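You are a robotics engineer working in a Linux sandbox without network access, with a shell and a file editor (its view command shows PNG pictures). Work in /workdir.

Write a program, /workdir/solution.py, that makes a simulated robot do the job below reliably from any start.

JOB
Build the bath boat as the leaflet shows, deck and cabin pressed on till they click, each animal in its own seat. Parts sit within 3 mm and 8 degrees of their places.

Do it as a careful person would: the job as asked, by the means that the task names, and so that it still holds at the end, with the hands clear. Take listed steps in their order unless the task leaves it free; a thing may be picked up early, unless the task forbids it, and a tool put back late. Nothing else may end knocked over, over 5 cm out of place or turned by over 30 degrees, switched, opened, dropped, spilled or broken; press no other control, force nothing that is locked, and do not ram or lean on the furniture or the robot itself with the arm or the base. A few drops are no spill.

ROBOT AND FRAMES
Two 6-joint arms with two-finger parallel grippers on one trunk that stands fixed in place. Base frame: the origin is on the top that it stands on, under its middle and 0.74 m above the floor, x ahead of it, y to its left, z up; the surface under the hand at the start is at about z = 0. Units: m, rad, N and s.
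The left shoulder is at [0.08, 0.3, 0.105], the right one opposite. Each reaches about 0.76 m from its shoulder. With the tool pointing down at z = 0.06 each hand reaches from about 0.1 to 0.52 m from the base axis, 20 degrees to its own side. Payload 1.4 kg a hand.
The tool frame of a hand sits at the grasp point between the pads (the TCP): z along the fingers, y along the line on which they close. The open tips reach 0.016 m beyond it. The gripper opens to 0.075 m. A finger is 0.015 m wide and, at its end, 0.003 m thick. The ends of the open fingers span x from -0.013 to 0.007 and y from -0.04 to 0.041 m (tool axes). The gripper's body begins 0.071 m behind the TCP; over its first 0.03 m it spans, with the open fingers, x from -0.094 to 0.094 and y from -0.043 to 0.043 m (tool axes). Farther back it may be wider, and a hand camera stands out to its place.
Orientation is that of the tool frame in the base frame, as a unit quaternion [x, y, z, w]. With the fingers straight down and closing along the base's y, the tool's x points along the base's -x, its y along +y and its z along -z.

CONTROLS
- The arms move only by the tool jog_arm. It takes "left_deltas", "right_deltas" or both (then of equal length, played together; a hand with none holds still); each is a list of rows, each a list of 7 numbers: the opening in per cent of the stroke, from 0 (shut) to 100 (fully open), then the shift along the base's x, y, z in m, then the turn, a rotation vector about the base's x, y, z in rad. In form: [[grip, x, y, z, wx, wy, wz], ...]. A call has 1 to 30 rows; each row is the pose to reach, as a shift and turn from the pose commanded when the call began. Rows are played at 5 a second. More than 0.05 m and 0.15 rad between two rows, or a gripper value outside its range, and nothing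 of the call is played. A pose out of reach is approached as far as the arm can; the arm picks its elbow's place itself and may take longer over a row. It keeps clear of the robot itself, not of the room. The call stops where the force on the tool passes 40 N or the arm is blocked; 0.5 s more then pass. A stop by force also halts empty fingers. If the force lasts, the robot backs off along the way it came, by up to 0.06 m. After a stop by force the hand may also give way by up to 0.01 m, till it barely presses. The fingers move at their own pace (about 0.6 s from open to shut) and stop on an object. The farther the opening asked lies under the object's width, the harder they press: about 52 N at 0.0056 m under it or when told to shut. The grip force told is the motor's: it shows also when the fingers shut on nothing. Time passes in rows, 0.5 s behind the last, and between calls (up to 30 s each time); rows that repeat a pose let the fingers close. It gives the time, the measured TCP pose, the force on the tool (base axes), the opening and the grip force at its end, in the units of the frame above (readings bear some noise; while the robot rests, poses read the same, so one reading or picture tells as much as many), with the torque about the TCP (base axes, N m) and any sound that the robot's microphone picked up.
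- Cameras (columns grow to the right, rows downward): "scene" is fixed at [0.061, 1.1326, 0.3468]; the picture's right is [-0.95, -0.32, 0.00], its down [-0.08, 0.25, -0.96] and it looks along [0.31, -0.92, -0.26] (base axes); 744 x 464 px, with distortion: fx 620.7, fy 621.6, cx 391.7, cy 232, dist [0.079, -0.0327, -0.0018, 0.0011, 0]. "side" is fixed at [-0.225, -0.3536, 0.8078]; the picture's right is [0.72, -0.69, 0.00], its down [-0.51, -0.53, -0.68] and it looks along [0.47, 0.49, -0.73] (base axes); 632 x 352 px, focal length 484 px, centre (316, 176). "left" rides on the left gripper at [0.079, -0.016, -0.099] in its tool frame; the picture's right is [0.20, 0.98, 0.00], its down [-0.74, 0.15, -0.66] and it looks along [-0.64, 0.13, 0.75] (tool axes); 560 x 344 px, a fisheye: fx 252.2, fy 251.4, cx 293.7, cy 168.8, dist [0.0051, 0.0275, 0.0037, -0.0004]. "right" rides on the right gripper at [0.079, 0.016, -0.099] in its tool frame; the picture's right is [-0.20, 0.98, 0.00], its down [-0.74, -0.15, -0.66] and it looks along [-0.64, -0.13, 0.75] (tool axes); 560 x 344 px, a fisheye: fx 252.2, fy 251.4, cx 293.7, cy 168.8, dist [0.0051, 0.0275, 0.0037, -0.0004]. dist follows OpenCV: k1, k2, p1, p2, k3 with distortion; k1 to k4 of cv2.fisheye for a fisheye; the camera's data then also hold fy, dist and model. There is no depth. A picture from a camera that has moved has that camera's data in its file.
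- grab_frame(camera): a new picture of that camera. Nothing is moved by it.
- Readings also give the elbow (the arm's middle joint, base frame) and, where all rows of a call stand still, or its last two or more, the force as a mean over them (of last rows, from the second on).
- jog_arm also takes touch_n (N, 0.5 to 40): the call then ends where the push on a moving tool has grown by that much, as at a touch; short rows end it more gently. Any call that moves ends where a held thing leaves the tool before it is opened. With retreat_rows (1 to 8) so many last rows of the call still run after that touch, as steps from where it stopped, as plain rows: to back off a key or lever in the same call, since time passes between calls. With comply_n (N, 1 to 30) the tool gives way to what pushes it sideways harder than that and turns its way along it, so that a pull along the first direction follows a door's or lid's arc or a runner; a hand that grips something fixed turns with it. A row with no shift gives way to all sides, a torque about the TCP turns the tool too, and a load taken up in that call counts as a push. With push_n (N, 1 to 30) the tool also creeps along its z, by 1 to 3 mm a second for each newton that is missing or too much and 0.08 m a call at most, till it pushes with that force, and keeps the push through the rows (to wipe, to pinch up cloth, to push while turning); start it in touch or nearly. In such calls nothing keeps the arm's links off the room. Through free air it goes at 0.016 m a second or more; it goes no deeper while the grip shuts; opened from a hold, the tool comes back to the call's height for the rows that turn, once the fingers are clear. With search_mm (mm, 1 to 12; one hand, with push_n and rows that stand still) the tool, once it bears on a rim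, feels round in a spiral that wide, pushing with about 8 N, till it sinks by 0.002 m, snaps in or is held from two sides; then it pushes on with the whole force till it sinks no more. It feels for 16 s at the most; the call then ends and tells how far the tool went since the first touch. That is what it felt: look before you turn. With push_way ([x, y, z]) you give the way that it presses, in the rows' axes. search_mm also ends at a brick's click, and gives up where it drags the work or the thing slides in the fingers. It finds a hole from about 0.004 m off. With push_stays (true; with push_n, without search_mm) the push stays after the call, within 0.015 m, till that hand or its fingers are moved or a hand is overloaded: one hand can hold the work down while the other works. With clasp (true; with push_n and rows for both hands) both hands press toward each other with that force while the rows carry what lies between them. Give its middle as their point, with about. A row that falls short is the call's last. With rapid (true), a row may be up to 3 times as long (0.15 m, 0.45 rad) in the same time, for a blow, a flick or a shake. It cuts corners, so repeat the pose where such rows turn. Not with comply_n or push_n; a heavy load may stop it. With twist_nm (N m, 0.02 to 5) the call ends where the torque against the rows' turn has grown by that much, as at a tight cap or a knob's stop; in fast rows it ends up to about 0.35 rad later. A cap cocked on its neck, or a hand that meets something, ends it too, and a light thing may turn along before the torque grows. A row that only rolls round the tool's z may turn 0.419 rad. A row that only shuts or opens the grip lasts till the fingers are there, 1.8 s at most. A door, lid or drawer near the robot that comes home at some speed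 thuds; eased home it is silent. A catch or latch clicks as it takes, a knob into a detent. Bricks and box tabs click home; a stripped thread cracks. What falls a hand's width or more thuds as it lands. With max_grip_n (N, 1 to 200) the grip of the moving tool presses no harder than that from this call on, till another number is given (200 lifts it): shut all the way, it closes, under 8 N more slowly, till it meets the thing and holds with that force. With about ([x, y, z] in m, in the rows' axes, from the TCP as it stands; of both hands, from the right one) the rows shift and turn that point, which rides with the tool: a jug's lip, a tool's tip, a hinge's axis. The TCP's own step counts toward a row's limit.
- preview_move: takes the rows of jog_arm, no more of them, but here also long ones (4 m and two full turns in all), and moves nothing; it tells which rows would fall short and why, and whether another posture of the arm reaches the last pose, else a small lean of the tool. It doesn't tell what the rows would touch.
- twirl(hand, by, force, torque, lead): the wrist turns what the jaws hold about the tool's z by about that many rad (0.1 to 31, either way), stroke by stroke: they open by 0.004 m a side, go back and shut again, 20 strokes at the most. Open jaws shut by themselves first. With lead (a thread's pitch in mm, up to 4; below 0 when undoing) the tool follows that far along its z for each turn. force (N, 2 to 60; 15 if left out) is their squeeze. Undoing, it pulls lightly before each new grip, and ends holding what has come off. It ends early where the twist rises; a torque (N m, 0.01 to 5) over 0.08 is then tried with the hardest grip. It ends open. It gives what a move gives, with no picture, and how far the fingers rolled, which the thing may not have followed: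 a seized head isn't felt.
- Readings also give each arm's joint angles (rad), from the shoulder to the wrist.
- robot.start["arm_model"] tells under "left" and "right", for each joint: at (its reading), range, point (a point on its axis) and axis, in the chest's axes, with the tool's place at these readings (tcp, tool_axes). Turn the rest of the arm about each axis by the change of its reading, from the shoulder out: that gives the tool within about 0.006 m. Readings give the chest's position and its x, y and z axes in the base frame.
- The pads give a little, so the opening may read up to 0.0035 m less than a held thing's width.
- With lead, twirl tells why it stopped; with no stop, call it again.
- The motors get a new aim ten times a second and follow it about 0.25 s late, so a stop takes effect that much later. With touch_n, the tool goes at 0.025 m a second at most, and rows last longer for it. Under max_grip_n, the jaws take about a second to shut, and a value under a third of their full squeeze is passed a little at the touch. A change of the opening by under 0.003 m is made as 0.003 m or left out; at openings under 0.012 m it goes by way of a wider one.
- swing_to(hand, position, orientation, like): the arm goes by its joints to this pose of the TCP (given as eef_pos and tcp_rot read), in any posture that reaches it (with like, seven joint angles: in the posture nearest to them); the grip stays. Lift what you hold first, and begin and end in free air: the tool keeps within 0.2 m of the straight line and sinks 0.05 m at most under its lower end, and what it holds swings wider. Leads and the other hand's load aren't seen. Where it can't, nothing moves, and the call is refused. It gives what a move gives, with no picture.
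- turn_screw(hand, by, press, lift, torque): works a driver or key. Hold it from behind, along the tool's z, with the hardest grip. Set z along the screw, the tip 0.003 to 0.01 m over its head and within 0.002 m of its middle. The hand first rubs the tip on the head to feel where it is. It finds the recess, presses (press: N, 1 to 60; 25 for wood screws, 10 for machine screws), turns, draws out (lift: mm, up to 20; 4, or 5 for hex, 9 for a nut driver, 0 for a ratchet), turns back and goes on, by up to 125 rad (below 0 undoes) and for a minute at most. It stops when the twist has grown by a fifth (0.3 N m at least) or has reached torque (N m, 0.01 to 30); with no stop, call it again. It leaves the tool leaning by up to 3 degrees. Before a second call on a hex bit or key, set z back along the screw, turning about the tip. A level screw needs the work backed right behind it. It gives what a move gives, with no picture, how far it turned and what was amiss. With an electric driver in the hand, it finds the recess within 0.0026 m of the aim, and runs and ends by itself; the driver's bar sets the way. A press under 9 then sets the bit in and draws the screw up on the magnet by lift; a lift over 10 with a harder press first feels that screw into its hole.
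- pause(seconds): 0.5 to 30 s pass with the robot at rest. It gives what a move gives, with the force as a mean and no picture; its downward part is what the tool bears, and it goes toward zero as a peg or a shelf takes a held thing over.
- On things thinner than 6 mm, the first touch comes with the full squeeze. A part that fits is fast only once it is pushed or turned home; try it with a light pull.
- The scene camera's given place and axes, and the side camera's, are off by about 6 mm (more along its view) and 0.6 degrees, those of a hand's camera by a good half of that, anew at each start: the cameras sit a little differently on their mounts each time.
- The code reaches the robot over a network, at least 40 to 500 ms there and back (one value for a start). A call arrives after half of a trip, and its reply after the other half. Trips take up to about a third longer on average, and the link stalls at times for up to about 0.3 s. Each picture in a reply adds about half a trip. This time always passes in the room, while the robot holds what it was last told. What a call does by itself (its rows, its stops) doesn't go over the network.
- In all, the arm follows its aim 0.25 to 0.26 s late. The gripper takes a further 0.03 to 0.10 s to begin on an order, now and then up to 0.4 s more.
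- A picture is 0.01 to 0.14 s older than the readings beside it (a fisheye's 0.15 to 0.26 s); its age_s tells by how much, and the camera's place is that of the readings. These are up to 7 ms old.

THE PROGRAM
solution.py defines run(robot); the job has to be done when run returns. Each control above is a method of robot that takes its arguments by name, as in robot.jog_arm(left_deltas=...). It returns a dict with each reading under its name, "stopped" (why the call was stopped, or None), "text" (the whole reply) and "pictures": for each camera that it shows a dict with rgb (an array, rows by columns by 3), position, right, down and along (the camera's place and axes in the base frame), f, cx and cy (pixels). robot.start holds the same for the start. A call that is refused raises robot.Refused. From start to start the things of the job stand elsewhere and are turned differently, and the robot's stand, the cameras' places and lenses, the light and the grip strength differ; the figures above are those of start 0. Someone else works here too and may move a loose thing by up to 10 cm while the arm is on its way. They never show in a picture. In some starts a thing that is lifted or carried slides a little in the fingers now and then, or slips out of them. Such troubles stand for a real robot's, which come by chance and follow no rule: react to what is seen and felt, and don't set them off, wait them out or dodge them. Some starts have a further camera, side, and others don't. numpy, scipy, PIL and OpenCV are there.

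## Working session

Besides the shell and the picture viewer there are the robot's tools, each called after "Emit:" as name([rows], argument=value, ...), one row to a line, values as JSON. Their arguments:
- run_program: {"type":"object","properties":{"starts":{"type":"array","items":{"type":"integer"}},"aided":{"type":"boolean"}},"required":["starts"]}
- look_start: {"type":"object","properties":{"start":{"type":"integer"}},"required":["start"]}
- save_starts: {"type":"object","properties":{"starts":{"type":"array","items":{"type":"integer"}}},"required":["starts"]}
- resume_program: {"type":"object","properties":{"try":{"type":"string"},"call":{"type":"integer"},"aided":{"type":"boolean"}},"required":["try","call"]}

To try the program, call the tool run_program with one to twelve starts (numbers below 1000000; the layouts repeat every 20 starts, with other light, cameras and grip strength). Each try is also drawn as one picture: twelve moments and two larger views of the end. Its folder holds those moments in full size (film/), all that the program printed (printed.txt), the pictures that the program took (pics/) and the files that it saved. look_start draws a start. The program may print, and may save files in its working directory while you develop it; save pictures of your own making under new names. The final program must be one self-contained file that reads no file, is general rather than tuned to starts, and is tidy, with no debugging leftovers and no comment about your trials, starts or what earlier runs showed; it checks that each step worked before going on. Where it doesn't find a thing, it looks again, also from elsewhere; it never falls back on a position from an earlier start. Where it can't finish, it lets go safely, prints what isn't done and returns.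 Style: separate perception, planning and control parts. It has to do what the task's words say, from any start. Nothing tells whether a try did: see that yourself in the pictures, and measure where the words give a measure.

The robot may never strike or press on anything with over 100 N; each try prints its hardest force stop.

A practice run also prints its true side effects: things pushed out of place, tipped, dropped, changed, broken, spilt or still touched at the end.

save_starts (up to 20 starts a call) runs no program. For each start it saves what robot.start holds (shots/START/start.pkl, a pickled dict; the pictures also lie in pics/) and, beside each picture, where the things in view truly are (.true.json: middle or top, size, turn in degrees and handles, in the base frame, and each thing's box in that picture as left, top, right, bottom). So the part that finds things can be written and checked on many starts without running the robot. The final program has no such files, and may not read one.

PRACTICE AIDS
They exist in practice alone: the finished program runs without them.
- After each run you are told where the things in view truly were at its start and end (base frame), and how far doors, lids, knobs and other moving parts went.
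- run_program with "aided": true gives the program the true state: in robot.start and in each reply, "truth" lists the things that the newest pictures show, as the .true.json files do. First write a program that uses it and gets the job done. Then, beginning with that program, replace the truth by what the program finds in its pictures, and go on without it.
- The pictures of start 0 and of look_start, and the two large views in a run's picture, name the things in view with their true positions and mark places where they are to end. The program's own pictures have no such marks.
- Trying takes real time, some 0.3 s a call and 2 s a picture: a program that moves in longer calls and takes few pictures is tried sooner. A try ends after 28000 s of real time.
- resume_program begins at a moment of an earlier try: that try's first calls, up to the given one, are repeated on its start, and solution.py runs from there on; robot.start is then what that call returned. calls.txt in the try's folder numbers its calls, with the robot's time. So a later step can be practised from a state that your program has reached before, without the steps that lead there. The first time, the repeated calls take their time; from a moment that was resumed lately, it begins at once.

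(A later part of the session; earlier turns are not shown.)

```bash
cd /workdir; md5sum solution.py final_075.py; ls src; wc -l src/*; cat src/52_skills.py
```

```text
bc8851e0d380d581953bf39b9f0ab932  solution.py
bc8851e0d380d581953bf39b9f0ab932  final_075.py
00_header.py
10_maths.py
20_mesh.py
22_shapes.py
24_robot.py
26_job.py
28_palette.py
30_view.py
32_belief.py
34_fit.py
35_detect.py
36_world.py
40_room.py
42_grasps.py
44_hops.py
46_scout.py
50_driver.py
52_skills.py
60_job.py
    25 src/00_header.py
   121 src/10_maths.py
   274 src/20_mesh.py
   115 src/22_shapes.py
   111 src/24_robot.py
    45 src/26_job.py
    29 src/28_palette.py
   200 src/30_view.py
   165 src/32_belief.py
   202 src/34_fit.py
   242 src/35_detect.py
   487 src/36_world.py
   180 src/40_room.py
   112 src/42_grasps.py
   319 src/44_hops.py
    90 src/46_scout.py
   196 src/50_driver.py
   307 src/52_skills.py
   205 src/60_job.py
  3425 total
# ======================================================================================
# Control: looking, picking and placing
# ======================================================================================


class Worker:
    """The skills of the two hands, each checked by their cameras."""

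    def __init__(self, robot):
        self.world = World(robot.start)
        self.driver, self.scout = Driver(robot, self.world), Scout(self.world)
        for name, picture in sorted(robot.start["pictures"].items(), key=lambda item: item[0] in SIDES):
            self.scout.take_in(self.world.observe(name, picture))

    def look(self, arm):
        look = self.driver.look(arm.side)
        self.scout.take_in(look)
        return look

    def sight(self, arm, thing, surely=False):
        """Look, and tell whether some of a thing is seen. That it is gone is a setback."""
        seen = any(other.root is thing.root for other in self.look(arm).fits)
        if not thing.root.found or surely and not seen:
            self.scout.renew(thing.frame[:3, 3])
            raise Setback(f"the {thing.name} isn't seen where it was")
        return seen

    def visit(self, views):
        """Take a picture from the best of the views that can be got to."""
        for _, arm, joints in views[:6]:
            if self.driver.travel(arm, joints, SAFE_HEIGHT):
                if arm.width < STROKE / 2:
                    self.driver.set_fingers(arm, STROKE)
                return self.look(arm)
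        return None

    def survey(self, wanted, most=30):
        """Look over the table until the wanted parts are found or nothing is left to see."""
        for _ in range(most):
            if all(part.found for part in wanted):
                return
            views = self.scout.next_views()
            if not views or views[0][0] < 4 or self.visit(views) is None:
                return

    def examine(self, parts):
        """Take a picture of some parts from a new side."""
        points = np.array([carry(part.frame, part.mesh.middle) for part in parts])
        return self.visit(self.scout.views_of(points, np.ones(len(points))))

    def check_site(self, hop):
        """See with the hand that is to put a part on the table that there is room for it."""
        points = carry(hop.site, RANDOM.choice(load_probes(hop.part.mesh)[:, :3], 30))
        self.visit(self.scout.views_of(points, np.ones(len(points)), [hop.arm]))
        note("site", room_at(self.world, hop.part, hop.site))
        if not hop.part.found or room_at(self.world, hop.part, hop.site) < 0.01:
            raise Setback("things stand otherwise than planned for", 0.5)

    def park(self, arm, other_links):
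        """Fold an arm where it leaves room for the other one."""
        self._go_to_any(arm, waiting_postures(self.world, arm, other_links)[:40:5], SAFE_HEIGHT)

    def _go_to_any(self, arm, postures, floor):
        for joints in postures:
            if self.driver.travel(arm, joints, floor):
                return

    def make_way(self, arm, other_links):
        room = Room(self.world, arm, arm.width, without=self.world.things)
        room.avoid(other_links)
        if np.min(arm.sign * arm.links[3:, 1, 3]) < 0.2 or room.clearance(arm.joints[None])[0] < 0.02:
            self.park(arm, other_links)

    def reach(self, arm, tool, floor):
        goal = arm.joints_for(tool)
        if np.isnan(goal).any():
            raise Setback("a pose is out of reach")
        self.make_way(self.world.other(arm), arm.links_at(goal))
        if not self.driver.travel(arm, goal, floor):
            raise Setback(f"the {arm.side} arm finds no way", 0.5)

    def withdraw(self, arm):
        """Get some room: lift a load straight up, or draw empty fingers back."""
        way = UP if arm.held else -arm.frame[:3, 2]
        distance = Room.as_it_is(self.world, arm).way_out(arm.frame, way, LIFT)
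        if distance > 0:
            self.driver.glide(arm, shift(*way * distance) @ arm.frame)
        if arm.held is None:
            self._get_clear(arm)

    def _get_clear(self, arm):
        """Where a straight line ends at the arm's reach, go on until the fingers are free to move."""
        postures = np.r_[[arm.joints], detours(arm.joints, arm.joints, 200)]
        gaps = np.min([Room(self.world, arm, width).clearance(postures) for width in (0, arm.width, STROKE)], 0)
        if gaps[0] < AMPLE:
            ways = norm((postures - arm.joints) * JOINT_PACE) - 10 * gaps.clip(max=LIFT)
            self._go_to_any(arm, postures[np.argsort(ways)[:3]], 0)

    def open_hand(self, arm, width):
        """Set the empty fingers, and make sure that nothing gets between them."""
        self.driver.set_fingers(arm, width)
        if arm.width > width + 4 * MM:
            self.driver.set_fingers(arm, STROKE)
            raise Setback("something is between the fingers")

    def pick(self, hop):
        part, arm, driver, grasps = hop.part, hop.arm, self.driver, grasps_of(hop.part.design)
        depth, width, planned = grasps.depths[hop.pick], grasps.widths[hop.pick], part.frame

        def tool(back=0.0):
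            return backed(part.frame @ grasps.tools[hop.pick], back)

        self.open_hand(arm, width + PICK_SLACK)
        self.reach(arm, tool(depth + 2 * STANDOFF), TALLEST_PART + 0.01)
        self.sight(arm, part)
        for back in (depth + STANDOFF, 0, 0, 0):
            moved = difference(part.frame, planned)
            if norm(moved[:3]) > 0.02 or norm(moved[3:]) > 0.35:
                raise Setback(f"the {part.name} lies otherwise than planned for")
            driver.approach(arm, tool(max(back, depth) + STANDOFF), tool(back), max(depth + 3 * MM - back, 0))
            self.sight(arm, part, surely=back > 0)
            error = np.abs(difference(tool(), arm.frame).reshape(2, 3) @ arm.frame[:3, :3])
            note("pick error", show6(error.ravel()))
            if np.all(error < [(2 * MM, 2.5 * MM, 1.7 * MM), (3 * DEG,) * 3]):
                break
        if norm(error[0]) > 4 * MM:
            raise Setback(f"the fingers don't get to the {part.name}")
        self._shut_on(arm, part, width)
        self.world.table.known = np.r_[self.world.table.known, part.footprint]
        self._take_hold(arm, part, grasps.pinch_of(hop.pick), grasps.tools[hop.pick])
        self.withdraw(arm)
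        self.look(arm)
        note("in hand", show6(difference(invert(part.local), grasps.tools[hop.pick])))

    def _shut_on(self, arm, part, width):
        """Grip a part where it is that wide; if anything is amiss, leave it where it stands."""
        try:
            self.driver.set_fingers(arm, 0)
            note("width", arm.width, width)
            if not -4.5 * MM < arm.width - width < 2 * MM:
                raise Setback(f"the fingers missed the {part.name}")
        except Setback:
            part.loosen(part.play(5, 10))
            self.driver.set_fingers(arm, width + PICK_SLACK)
            raise

    @staticmethod
    def _take_hold(arm, part, pinch, grasp):
        """Let a part ride on a hand whose pads have centred it and squared its faces."""
        point, closing = carry(part.frame, np.array(pinch.at) * MM), arm.frame[:3, 1]
        about_point = lever(arm.frame[:3, :3], part.frame[:3, 3] - point)
        part.loosen(about_point @ spread((0.4, 3, 0.3), (1.5, 0.7, 3)) @ about_point.T)
        part.taken_from = part.frame
        part.hand_to(arm, 0)
        part.touched, arm.held, arm.grip = False, part, arm.width
        skew = np.cross(part.frame[:3, :3] @ grasp[:3, 1], closing)
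        axes = [unit(np.cross(part.frame[:3, 2], closing))] + [part.frame[:3, 2]] * (pinch.ways != ANY_WAY)
        part.constrain(arm, np.array([np.r_[closing, np.cross(point - part.frame[:3, 3], closing)]]
                                     + [np.r_[0, 0, 0, axis] for axis in axes]),
                       np.r_[closing @ (arm.frame[:3, 3] - point), np.array(axes) @ skew],
                       [0.3 * MM] + [1.2 * DEG] * len(axes))

    def let_go(self, arm, parent):
        """Open as widely as there is room, and draw back."""
        part, arm.held = arm.held, None
        part.hand_to(parent, spread((0.6, 0.6, 1.2), 1.5))
        for slack in (PICK_SLACK, 0.008, RELEASE_SLACK):
            width = np.clip(arm.grip + slack + 1 * MM, 0.013, STROKE)
            if Room(self.world, arm, width, without=[part]).clearance(arm.joints[None])[0] > 2.5 * MM:
                break
        self.driver.set_fingers(arm, width)
        self.withdraw(arm)

    def put_down(self, hop):
        part, arm, driver, grasps = hop.part, hop.arm, self.driver, grasps_of(hop.part.design)
        site = hop.site @ grasps.tools[hop.place] @ invert(grasps.tools[hop.pick])

        def tool(height):
            return raised(site, height) @ invert(part.local)

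        self.reach(arm, tool(2 * LIFT), 0)
        self.look(arm)
        driver.approach(arm, tool(2 * LIFT), tool(LIFT))
        driver.approach(arm, tool(LIFT), tool(0), learn=False)
        for height in np.array([-2.5, -5, -7.5, -10]) * MM:
            driver.carry_on(arm, tool(height + 2.5 * MM), tool(height))
            note("put", show6(difference(part.frame, site)), driver.push_on(arm))
            if part.frame[2, 3] - site[2, 3] > height + 1.5 * MM:
                break
        else:
            raise Setback(f"nothing bears the {part.name}")
        driver.relax(arm)
        self.let_go(arm, None)
        if part.upright:
            part.lay(1, 2)
        else:
            part.loosen(spread(2, 4))
        self.sight(arm, part)


class Seating:
    """Gets a held part into its seat: lines it up by sight, and tries again where it meets a rim."""

    TRIES = 10

    def __init__(self, worker, hop):
        part = hop.part
        self.worker, self.world, self.driver = worker, worker.world, worker.driver
        self.part, self.arm, self.entry = part, hop.arm, part.design.entry * MM
        self.base = self.world.parts[part.design.base]
        self.boat, tools = self.base.root, grasps_of(part.design).tools
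        self.turn = tools[hop.place] @ invert(tools[hop.pick])
        self.aside = np.zeros(2)  # a deliberate offset, to feel for the way in
        room = Room(self.world, self.arm, self.arm.width, (part.mesh, part.local), self.world.arms.values())
        self.clear = self.entry + np.clip(room.way_out(self.tool(self.entry), UP, 6 * MM), 6 * MM, None)

    def tool(self, height):
        """The tool pose at which the part is that high over its seat."""
        return seat_of(self.world, self.part) @ shift(*self.aside, height) @ self.turn @ invert(self.part.local)

    def offset(self):
        return difference(invert(seat_of(self.world, self.part)) @ self.part.frame, shift(*self.aside) @ self.turn)

    def carry_out(self):
        worker, arm, planned = self.worker, self.arm, self.boat.frame
        self._find_boat()
        if norm(difference(self.boat.frame, planned) * [1, 1, 1, 0.1, 0.1, 0.1]) > 0.02:
            raise Setback("the boat has moved")
        self.driver.approach(arm, self.tool(self.clear + LIFT), self.tool(self.clear))
        for attempt in range(self.TRIES):
            self.aside = max(attempt - 2, 0) ** 0.5 * 0.6 * MM * rot_z(2.4 * attempt)[:2, 0]
            self._line_up()
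            if self._enter() and self._go_home():
                return self._leave()
            worker.withdraw(arm)
            self.boat.lay(0.5, 0.5)
            if attempt % 4 == 1:
                worker.examine([self.part])
        raise Setback(f"the {self.part.name} doesn't go in", 3)

    def _find_boat(self):
        """Come over the seat with the boat seen anew, from the side if the load hides it."""
        over = self.tool(self.clear + LIFT)
        self.worker.reach(self.arm, over, 0)
        if self.worker.sight(self.arm, self.boat):
            return
        for side in BOTH:
            joints = self.arm.joints_for(shift(*self.boat.frame[:3, :3] @ (0, 0.05 * side, 0.02)) @ over)
            if self.driver.travel(self.arm, joints, 0) and self.worker.sight(self.arm, self.boat):
                return self.worker.reach(self.arm, self.tool(self.clear + LIFT), 0)
        self.worker.sight(self.arm, self.boat, surely=True)

    def _approach(self, height, learn):
        self.driver.approach(self.arm, self.tool(self.clear + LIFT), self.tool(height), self.clear - height, learn)

    def _in_doubt(self):
        """Whether the hand's own pictures leave it open if the part is over its seat."""
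        doubt = self.world.belief.doubt(self.part.jacobian_against(self.base))
        return np.diag(doubt)[:2].max() > (0.9 * MM) ** 2

    def _line_up(self):
        self.worker.sight(self.arm, self.boat)
        for _ in range(4):
            if self._in_doubt():
                note("in doubt", self.part.name)
                self.worker.withdraw(self.arm)
                self.worker.examine([self.part])
            self._approach(self.entry + 3 * MM, learn=True)
            self.worker.sight(self.arm, self.boat)
            note("hover", show6(self.offset() - np.eye(6)[2] * self.entry), show6(np.sqrt(np.diag(self.world.belief.doubt(self.part.jacobian_against(self.base))))))
            if norm(self.offset()[:2]) < 0.9 * MM and norm(self.offset()[3:]) < 1.2 * DEG:
                return

    def _enter(self):
        """Lower the part a little way in, and tell whether it went."""
        self.boat.touched, self.driver.heard = True, ""
        self._approach(self.entry - 1 * MM, learn=False)
        self.driver.carry_on(self.arm, self.tool(self.entry - 1 * MM), self.tool(self.entry - 5 * MM))
        self.worker.sight(self.arm, self.boat)
        note("enter", show6(self.offset() - np.eye(6)[2] * self.entry), self.driver.push_on(self.arm))
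        sunk = self.entry - self.offset()[2]
        return sunk > (1.3 if self.entry < 6 * MM else 2.2) * MM and norm(self.offset()[:2]) < 4 * MM

    def _go_home(self):
        """Lower the part to its seat; press one that has a catch until it is heard to click."""
        self.driver.carry_on(self.arm, self.tool(self.entry - 5 * MM), self.tool(-2 * MM))
        note("home", show6(self.offset()), self.driver.push_on(self.arm), self.driver.heard)
        if not self.part.design.clicks:
            return True
        for force in (8, 13, 18, 23, 28, 32):
            self.driver.press(self.arm, carry(self.arm.frame, (0, 0, FINGER_TIP - 2 * MM)), force)
            note("press", force, show6(self.offset()), self.driver.reply[self.arm.side + "_mean force"], self.driver.reply[self.arm.side + "_wrist_torque"], self.driver.heard)
            if any(sound in self.driver.heard for sound in ("snap", "click")):
                return True
        self.driver.relax(self.arm)
        return False

    def _leave(self):
        self.driver.relax(self.arm)
        dragged = norm(self.offset()[:2]) / MM
        self.boat.lay(dragged / 2, dragged / 2)
        if self.part.design.turns != ROUND:
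            self.part.rename_turn(invert(self.turn))
        if self.part.design.figure:
            self.part.forget_turns()
        self.worker.let_go(self.arm, self.base)
        self.boat.lay(0.7, 0.5)
```

```bash
cd /workdir; cat src/36_world.py
```

```text
# ======================================================================================
# Perception: the world as the cameras show it
# ======================================================================================

MOUNT_DOUBT = spread(3.5, 0.35)  # how far a hand's camera may sit from its given place


def joints_read(sign, angles, position):
    """The joints as read, sharpened by the finer reading of the tool's position."""
    joints = np.delete(angles, 2)
    frames = link_frames(sign, joints)
    moves = joint_twists(sign, frames)[:3]
    gap = position - frames[6, :3, 3]
    return joints + moves.T @ np.linalg.solve(moves @ moves.T + 0.02 * np.eye(3), gap)


def table_colour(view):
    """The bluest of the pale colours that cover much of the work zone."""
    pixels = np.stack(np.meshgrid(np.arange(0, view.width, 5), np.arange(0, view.height, 5)), -1)
    colours = cv2.blur(view.rgb, (5, 5))[::5, ::5]
    ground = ground_points(view, view.rays(pixels) @ view.pose[:3, :3].T, 0)
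    colours = colours[view.shows(pixels) & in_work_zone(ground) & (colours.mean(-1) > 45)]
    tints = colour_features(colours / 128)[:, :2]
    blueness = tints[:, 1] - tints[:, 0]
    company = cKDTree(tints).query_ball_point(tints, 0.006, return_length=True) * (blueness < 0.2)
    tint = tints[np.argmax(np.where(company > 0.25 * company.max(), blueness, -1))]
    for _ in range(8):
        alike = norm(tints - tint) < 0.012
        tint = tints[alike].mean(0)
    return colours[alike].mean(0) / colours[alike].mean() * np.percentile(colours[alike].mean(1), 60)


class Camera(Node):
    def __init__(self, belief, picture, arm=None):
        seen_from = View(picture).pose
        if arm is None:
            super().__init__(belief, None, seen_from, spread(8, 0.7))
        else:
            self.mount = invert(ideal_tool(arm.sign, arm.joints)) @ seen_from
            super().__init__(belief, arm, self.mount, MOUNT_DOUBT)
        self.white, self.pictures, self.view = None, 0, None

    def doubt_at(self, point):
        """How far off a thing at this point may seem, from the doubt about the camera alone."""
        return self.belief.doubt(lever(np.eye(3), point - self.frame[:3, 3]) @ self.jacobian())

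    def develop(self, picture):
        self.view = view = View(picture)
        if self.parent is not None:
            arm = self.parent
            joints = ideal_joints(arm.sign, view.pose @ invert(self.mount))
            if np.all(np.abs(joints - arm.joints) < 0.1):
                arm.read(joints, arm.drive)
        view.pose = self.frame
        if self.white is None:
            self.white = table_colour(view)
        view.colour = view.rgb / self.white
        self.pictures += 1
        return view


class Thing(Node):
    """A part: loose on the table, held by an arm, or sitting on another part."""

    def __init__(self, belief, design):
        super().__init__(belief, None, np.eye(4), spread(0, 0))
        self.design, self.name, self.mesh = design, design.name, design.mesh
        self.found = False
        self.touched = False  # whether a hand, or what it holds, may be moving it
        self.stray = 0.0  # how far from its last place it is sought lying anyhow, if it is lost
        self.dislike = dict.fromkeys(SIDES, 0.0)  # for each arm and grasp, how badly it and its like have done
        self.taken_from = np.eye(4)  # where it was last picked up
        self.denials = 0  # how many pictures in a row have spoken against it
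        self.repeats = 0  # how many pictures have shown it sitting in the fingers as it does now
        self.forget_turns()

    def forget_turns(self):
        self.turn_votes = np.zeros(12 // (self.design.turns or 12))
        self.turn_views = np.zeros((1, 3))  # whence its turns were compared, scaled by sharpness

    def rename_turn(self, turn):
        """Take it that the thing is turned about its own upright axis from where it was believed."""
        self.local, self.turn_views = self.local @ turn, self.turn_views @ turn[:3, :3]

    @property
    def root(self):
        return self.parent.root if isinstance(self.parent, Thing) else self

    @property
    def loose(self):
        return self.found and self.parent is None

    @property
    def held(self):
        return isinstance(self.parent, ArmModel)

    @property
    def seated(self):
        return isinstance(self.parent, Thing)

    @property
    def upright(self):
        return self.frame[2, 2] > 0.97

    @property
    def rest(self):
        """The steady way to lie on the table that is most like the way in which it lies, or last lay."""
        frame = self.taken_from if self.held else self.frame
        return self.mesh.rests[np.argmax(self.mesh.rests[:, 2, :3] @ frame[2, :3])]

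    @property
    def bottom(self):
        return carry(self.frame, self.mesh.corners)[:, 2].min()

    @property
    def perched(self):
        """Whether it lies loose on another part."""
        return self.loose and self.bottom > 3 * MM

    @property
    def footprint(self):
        points = carry(self.frame, self.mesh.corners)
        return points[points[:, 2] < points[:, 2].min() + 3 * MM, :2]

    def engulfs(self, other):
        """Whether another thing is believed to be, to a good part, inside this one."""
        points = carry(invert(self.frame) @ other.frame, other.mesh.dots(3 * MM))
        return np.mean(self.mesh.distance(points) == 0) > 0.05

    def play(self, millimetres, degrees):
        """The covariance of a chance movement, which keeps an upright thing on the table."""
        if self.held:
            arm = lever(self.parent.frame[:3, :3], self.frame[:3, 3] - self.parent.frame[:3, 3])
            return arm @ spread(millimetres * np.array([1, 0.1, 1]), degrees * np.array([0.3, 1.5, 0.3])) @ arm.T
        if self.loose and not self.touched and self.frame[2, 2] > 0.999 and abs(self.frame[2, 3]) < 1 * MM:
            return spread((millimetres, millimetres, 0), (0, 0, degrees))
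        return spread(millimetres, degrees)

    def lay(self, millimetres, degrees):
        """Take it that the thing has come to rest upright on the table."""
        self.hand_to(None, 0)
        kept = np.eye(len(self.belief.cov))[self.span] * np.array([[1, 1, 0, 0, 0, 1]]).T
        self.belief.restate(self.span, kept, lying(millimetres, degrees))
        self.local = pose(rot_z(heading(self.local)), self.local[:3, 3] * [1, 1, 0])
        self.touched = False

    def lose(self):
        self.hand_to(None, 0)
        self.found, self.touched, self.stray = False, False, 0.14


@dataclasses.dataclass(eq=False)
class Guess:
    """Something that has been sighted, but not often or well enough to be relied on."""

    mesh: Mesh
    frame: np.ndarray
    evidence: float = 0.0
    best: float = 0.0


@functools.lru_cache(4)
def joined(members):
    """One mesh for several parts, given as pairs of a mesh and its flattened pose in the first."""
    def moved(kind):
        return [placed(solid, np.reshape(at, (4, 4))[:3, :3], np.reshape(at, (4, 4))[:3, 3] / MM)
                for mesh, at in members for solid in getattr(mesh, kind)]
    return members[0][0] if len(members) == 1 else Mesh(moved("solids"), moved("vague"))


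class World:
    """The arms, the cameras and the things, kept up to date from readings and pictures."""

    def __init__(self, start):
        self.belief = Belief()
        self.arms = {side: ArmModel(self.belief, side, self.joints_in(start, side), start[side + "_width"])
                     for side in SIDES}
        self.cameras = {name: Camera(self.belief, picture, self.arms.get(name))
                        for name, picture in start["pictures"].items()}
        self.parts = {design.name: Thing(self.belief, design) for design in STEPS}
        self.leaflet = Thing(self.belief, LEAFLET)
        self.table, self.guesses = TableMap(), []
        self.leaflet_views, self.recent = [], []  # the latest backdrops, while something is sought

    @staticmethod
    def joints_in(reply, side):
        return joints_read(SIDES[side], reply[side + "_joint angles"], reply[side + "_eef_pos"])

    def read(self, reply, commands):
        for side, arm in self.arms.items():
            joints = self.joints_in(reply, side)
            arm.read(joints, np.clip((commands[side] - joints) / 0.005, -1, 1))
            arm.width = reply[side + "_width"]

    def other(self, arm):
        return next(other for other in self.arms.values() if other is not arm)

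    @property
    def things(self):
        return [thing for thing in (self.leaflet, *self.parts.values()) if thing.root.found]

    @property
    def missing(self):
        return [part for part in self.parts.values() if not part.found]

    def before_wall(self, points):
        """How far points lie on this side of the wall behind the leaflet."""
        if not self.leaflet.found:
            return np.ones(points.shape[:-1])
        return WALL_GAP - (points - self.leaflet.frame[:3, 3]) @ rot_z(heading(self.leaflet.frame))[:, 0]

    def may_hold_parts(self, points):
        return in_work_zone(points) & (self.before_wall(points) > -0.02)

    def may_hold(self, part, points):
        """Which points a lost part may have got to."""
        near = norm((points - part.frame[:3, 3])[..., :2]) < part.stray + part.mesh.radius
        return near & self.may_hold_parts(points)

    def group(self, root):
        return [root] + [part for part in self.parts.values() if part.root is root and part is not root]

    def whole_mesh(self, root):
        """The mesh of a part together with all that sits on it."""
        back = invert(root.frame)
        return joined(tuple((part.mesh, tuple((back @ part.frame).round(3).ravel() + 0.0))
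                            for part in self.group(root)))

    def bodies(self, without=()):
        """Every known body as a mesh with its frame; leaving out an arm leaves out its fingers."""
        bodies = [(thing.mesh, thing.frame) for thing in self.things if thing not in without]
        for arm in self.arms.values():
            bodies += [*zip(LINKS, arm.links), (PALM, arm.frame)]
            bodies += [(mesh, arm.frame @ shift(y=sign * arm.width / 2))
                       for mesh, sign in zip(FINGERS, BOTH) if arm not in without]
        return bodies + [(POST, np.eye(4))]

    def observe(self, name, picture):
        """Take in a picture. Returns the fit of each thing that it bears out."""
        look = Look(self, self.cameras[name], picture)
        self._forget_a_little(look.camera)
        if look.camera.pictures <= 8 and name in SIDES and self.arms[name].held is None:
            look.calibrate_mount()
        if not self.leaflet.found or sum(camera.pictures for camera in self.cameras.values()) < 10:
            self._find_leaflet(look.view)
        else:
            self.leaflet_views = []
        look.track()
        if self.missing:
            look.search()
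        if not self.missing:
            self.recent = []
        self.guesses = [guess for guess in self.guesses if guess.evidence > 0 and self.missing]
        return look

    def _find_leaflet(self, view):
        """Place the leaflet by the latest views together: one alone often shows too little of it."""
        leaflet = self.leaflet
        self.leaflet_views = self.leaflet_views[-8:] + [Backdrop(view, self.bodies([leaflet]))]
        frame = find_leaflet(self.leaflet_views, leaflet.frame if leaflet.found else None)
        if frame is not None:
            leaflet.put(None, frame, lying(20, 4))
            leaflet.found = True

    def _forget_a_little(self, camera):
        """Keep the belief open to correction, most of all while it rests on few pictures."""
        share = 0.015 + 0.15 / camera.pictures
        if camera.parent is not None:
            span = camera.parent.span
            self.belief.cov[span, span] += np.diag(share * ArmModel.DOUBT) ** 2
        for part in self.parts.values():
            if part.loose:
                part.loosen(part.play(0.15 + 3 * share, 0.1 + 3 * share))


def seat_of(world, part):
    return world.parts[part.design.base].frame @ shift(*np.array(part.design.seat) * MM)


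class Look:
    """The work on one picture."""

    def __init__(self, world, camera, picture):
        self.world, self.camera, self.belief = world, camera, world.belief
        self.view = camera.develop(picture)
        self.fits = {}  # the things that the picture bears out
        self.denied = []  # the things that should show well, and don't
        self.rough = {}  # where things roughly show, in the camera's frame

    def calibrate_mount(self):
        """Find how a hand's camera sits, from the empty fingers that it shows."""
        arm = self.camera.parent
        jacobian = Node.jacobian_against(arm, self.camera)
        others, mesh, prior = self.world.bodies([arm]), gripper_mesh(round(arm.width, 4)), self.belief.doubt(jacobian)
        fit = Fit(self.view, others, mesh, arm.frame, prior)
        moves = [np.eye(4)] + [align(self.view, others, [(mesh, arm.frame)], prior + MOUNT_DOUBT) for _ in range(3)]
        rival = max((Fit(self.view, others, mesh, arm.frame, prior + MOUNT_DOUBT, move @ arm.frame, (9, 6, 4, 3, 2))
                     for move in moves), key=lambda fit: fit.support)
        if rival.support > max(fit.support + 0.06, 0.35):
            note("mount", round(fit.support, 2), round(rival.support, 2), show6(rival.step))
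            self.camera.loosen(MOUNT_DOUBT)
            fit = rival
        if fit.support > 0.35:
            self._update(jacobian, fit)

    def track(self):
        """Fit every known thing in view; give up those that are plainly no longer there."""
        world = self.world
        sizes = {thing: self._size(thing) for thing in world.things}
        seen = sorted((thing for thing in sizes if sizes[thing] > 70),
                      key=lambda thing: (thing is world.leaflet, -sizes[thing]))
        self._align([thing for thing in seen if thing.root.loose and thing is not world.leaflet][:6])
        for root in dict.fromkeys(thing.root for thing in seen):
            members = [thing for thing in seen if thing.root is root]
            if self._follow(members[0]) or root is not world.leaflet and self._recover(root, members[0]):
                root.denials = 0
                for thing in members[1:]:
                    thing.denials = 0 if self._follow(thing) else thing.denials + (thing in self.denied)
            elif root.loose and not root.touched and root.denials > 2:
                root.lose()

    def _align(self, things):
        """If the camera's own pose is in doubt, first find roughly where all things show."""
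        if len(things) > 1:
            first, prior = things[0], self._prior(things[0])
            if blur(self.view, first.mesh, first.frame, prior)[1] > 2:
                move = align(self.view, self.world.bodies(things),
                             [(thing.mesh, thing.frame) for thing in things], prior)
                self.rough = {thing: invert(self.view.pose) @ move @ thing.frame for thing in things}

    def _size(self, thing):
        _, _, shown, size = sighting(self.view, self.world.bodies([thing]), thing.mesh, thing.frame)
        return size * (shown[:INNER_POINTS].mean() > 0.15)

    def _prior(self, thing):
        return self.belief.doubt(thing.jacobian_against(self.camera))

    def _update(self, jacobian, fit, weight=1.0, wary=False):
        self.belief.update(jacobian, *(weight * term for term in fit.measurement(wary)))
        self.view.pose = self.camera.frame

    def _follow(self, thing):
        """Fit a thing where it is believed to be."""
        others = self.world.bodies([thing])
        guess = self.view.pose @ self.rough[thing] if thing in self.rough else None
        fit = Fit(self.view, others, thing.mesh, thing.frame, self._prior(thing), guess)
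        if guess is not None and not fit.good:
            fit = Fit(self.view, others, thing.mesh, thing.frame, fit.prior)
        if thing.root.held or thing.root.touched:
            fit = self._allow_for_shift(thing, fit)
        if fit.size > 250 and fit.fill > 0.1 and fit.shown > 0.5:
            fit = self._compare_turns(thing, fit)
        if fit.good:
            same_view = thing.parent is not None and thing.parent is self.camera.parent
            thing.repeats = (thing.repeats + 1) * same_view
            self._update(thing.jacobian_against(self.camera), fit, max(thing.repeats, 1) ** -2.0, wary=True)
            self.fits[thing] = fit
        elif fit.plain:
            self.denied.append(thing)
        return fit.good

    def _allow_for_shift(self, thing, fit):
        """Loosen a thing that is being handled if the picture says that it has shifted."""
        root = thing.root
        if any(other.root is root for other in self.fits):
            return fit
        play = root.play(2.5, min(4, 0.25 / root.mesh.radius))
        arm = lever(np.eye(3), thing.frame[:3, 3] - root.frame[:3, 3])
        wide = Fit(self.view, fit.others, thing.mesh, thing.frame, fit.prior + arm @ play @ arm.T,
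                   fit.frame, (6, 3, 2))
        odds = wide.evidence(wide.prior) - wide.evidence(fit.prior)
        note("shift" if odds > 2 else "", thing.name, round(odds, 1), round(fit.support, 2), round(wide.support, 2), show6(wide.step))
        gain = 0.06 if thing.mesh.mirrors else -0.02  # what a mirror shows is easily taken for its edges
        if not wide.good or wide.support < fit.support + gain or odds < (8 if root.held else 2):
            return fit
        root.loosen(play)
        root.repeats = 0
        return wide

    def _compare_turns(self, thing, fit):
        """A small part's outline says little about the way it faces: let its paints decide."""
        eye = unit(carry(invert(thing.frame), self.view.pose[:3, 3])) * fit.scale
        if (thing.design.turns == ROUND or thing.mesh.radius > 0.05
                or np.max(thing.turn_views @ eye) > 0.85 * fit.scale ** 2):
            return fit
        axis = np.r_[0, 0, 0, thing.frame[:3, 2]]
        doubt = thing.play(1.5, 0) + np.outer(axis, axis) * (12 * DEG) ** 2
        turns = pose(rot_z(np.arange(len(thing.turn_votes)) * 30 * DEG))
        rivals = [Fit(self.view, fit.others, thing.mesh, frame, fit.prior + doubt, frame, (3, 2))
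                  for frame in fit.frame @ turns]
        scores = np.array([rival.painted() + 0.5 * fit.size * rival.support for rival in rivals])
        thing.turn_votes += (scores - scores.max()) / (fit.size + 500)
        thing.turn_views = np.r_[thing.turn_views, [eye]]
        best = np.argmax(thing.turn_votes + 0.005 * np.eye(len(turns))[0])
        if best == 0 or not rivals[best].good:
            return fit
        note("turn", thing.name, best, thing.turn_votes.round(3))
        thing.rename_turn(turns[best])
        thing.turn_votes = np.roll(thing.turn_votes, -best)
        thing.loosen(doubt)
        return Fit(self.view, fit.others, thing.mesh, thing.frame, self._prior(thing), rivals[best].frame)

    def _recover(self, root, largest):
        """Fit a thing, with all that sits on it, that has shifted a little."""
        play = root.play(6, min(12, 0.5 / root.mesh.radius))
        others, mesh = self.world.bodies(self.world.group(root)), self.world.whole_mesh(root)
        fit = Fit(self.view, others, mesh, root.frame, self._prior(root) + play)
        if not fit.good or fit.shown < 0.3 or fit.support < 0.35:
            if largest in self.denied and (fit.plain or largest is root):
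                root.denials += 1 + (fit.size > 2000) + 2 * (fit.fill < 0)
            return False
        note("recovered", root.name, show6(fit.step))
        root.loosen(play)
        root.repeats = 0
        self._update(root.jacobian_against(self.camera), fit)
        self.fits[largest] = fit
        self.denied = [thing for thing in self.denied if thing is not largest]
        return True

    def search(self):
        """Look for the missing parts, and believe in those that have been sighted well enough."""
        world = self.world
        bodies, unsighted = world.bodies(), list(world.guesses)
        for fit in self._finds(bodies):
            part = next((part for part in world.missing if world.whole_mesh(part) is fit.mesh), None)
            fallen = part is not None and part.stray > 0
            guess = self._add_sighting(fit, 0.015 if fallen else 0.045)
            needed = 2.2 if fallen or fit.mesh.mirrors else 1.2
            unsighted = [other for other in unsighted if other is not guess]
            if part and self.camera.parent and guess.evidence > needed and fit.weight > 0.5:
                self._adopt(part, fit)
                world.guesses.remove(guess)
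        for guess in unsighted:
            _, _, shown, size = sighting(self.view, bodies, guess.mesh, guess.frame)
            guess.evidence -= (shown.mean() > 0.8) * min(size / 500, 1)

    def _finds(self, bodies):
        """Yield fits of what the known bodies don't account for: upright, or anyhow near where it was lost."""
        world, backdrop = self.world, Backdrop(self.view, bodies)
        world.table.take_in(backdrop)
        fallen = [part for part in world.missing if part.stray]
        meshes = dict.fromkeys(world.whole_mesh(part) for part in world.parts.values() if part.parent is None)
        for fit in Search(backdrop, world.may_hold_parts, self.camera.doubt_at).finds(meshes):
            if not any(world.may_hold(part, fit.frame[:3, 3]) for part in fallen if world.whole_mesh(part) is fit.mesh):
                yield fit
        if fallen:
            parts = [part for part in world.parts.values() if part.root.loose]
            supports = [(part.mesh, part.frame) for part in parts]
            world.recent = world.recent[-3:] + [Backdrop(self.view, world.bodies(parts))]
            world.recent[-1].add(supports, bare=False)
        for part in fallen:
            part.stray += 0.01
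            seats = [seat_of(world, part) for base in parts if base.name == part.design.base]
            search = FallenSearch(world.recent, Relief(supports), seats, functools.partial(world.may_hold, part),
                                  self.camera.doubt_at)
            yield from search.finds([world.whole_mesh(part)])

    def _add_sighting(self, fit, reach):
        """Add a sighting to the guess that it agrees with, or to a new one."""
        def apart(guess):
            return norm(carry(guess.frame - fit.frame, fit.mesh.middle)) + (guess.mesh is not fit.mesh)

        guess = min(self.world.guesses, key=apart, default=None)
        if guess is None or apart(guess) > reach:
            guess = Guess(fit.mesh, fit.frame)
            self.world.guesses.append(guess)
        guess.evidence += fit.weight
        if fit.weight >= guess.best:
            guess.frame, guess.best = fit.frame, fit.weight
        return guess

    def _adopt(self, thing, fit):
        """Bring a newly found thing into the belief."""
        seen = unrolled(thing.mesh, fit.frame) if thing.design.rolls else fit.frame
        upright = not thing.stray or standing(seen)
        frame = pose(rot_z(heading(seen)), seen[:3, 3] * [1, 1, 0]) if upright else seen
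        thing.put(None, frame, lying(30, 20) if upright else spread((10, 10, 2.5), 8))
        thing.found, thing.denials = True, 0
        thing.forget_turns()
        self.fits[thing] = Fit(self.view, self.world.bodies(self.world.group(thing)), fit.mesh, frame,
                               self._prior(thing), seen, (3, 2))
        self._update(thing.jacobian_against(self.camera), self.fits[thing])
        for other in self.world.parts.values():
            if other is not thing and other.loose and not thing.stray and thing.engulfs(other):
                note("mistaken", other.name, "for", thing.name)
                other.found = False
```

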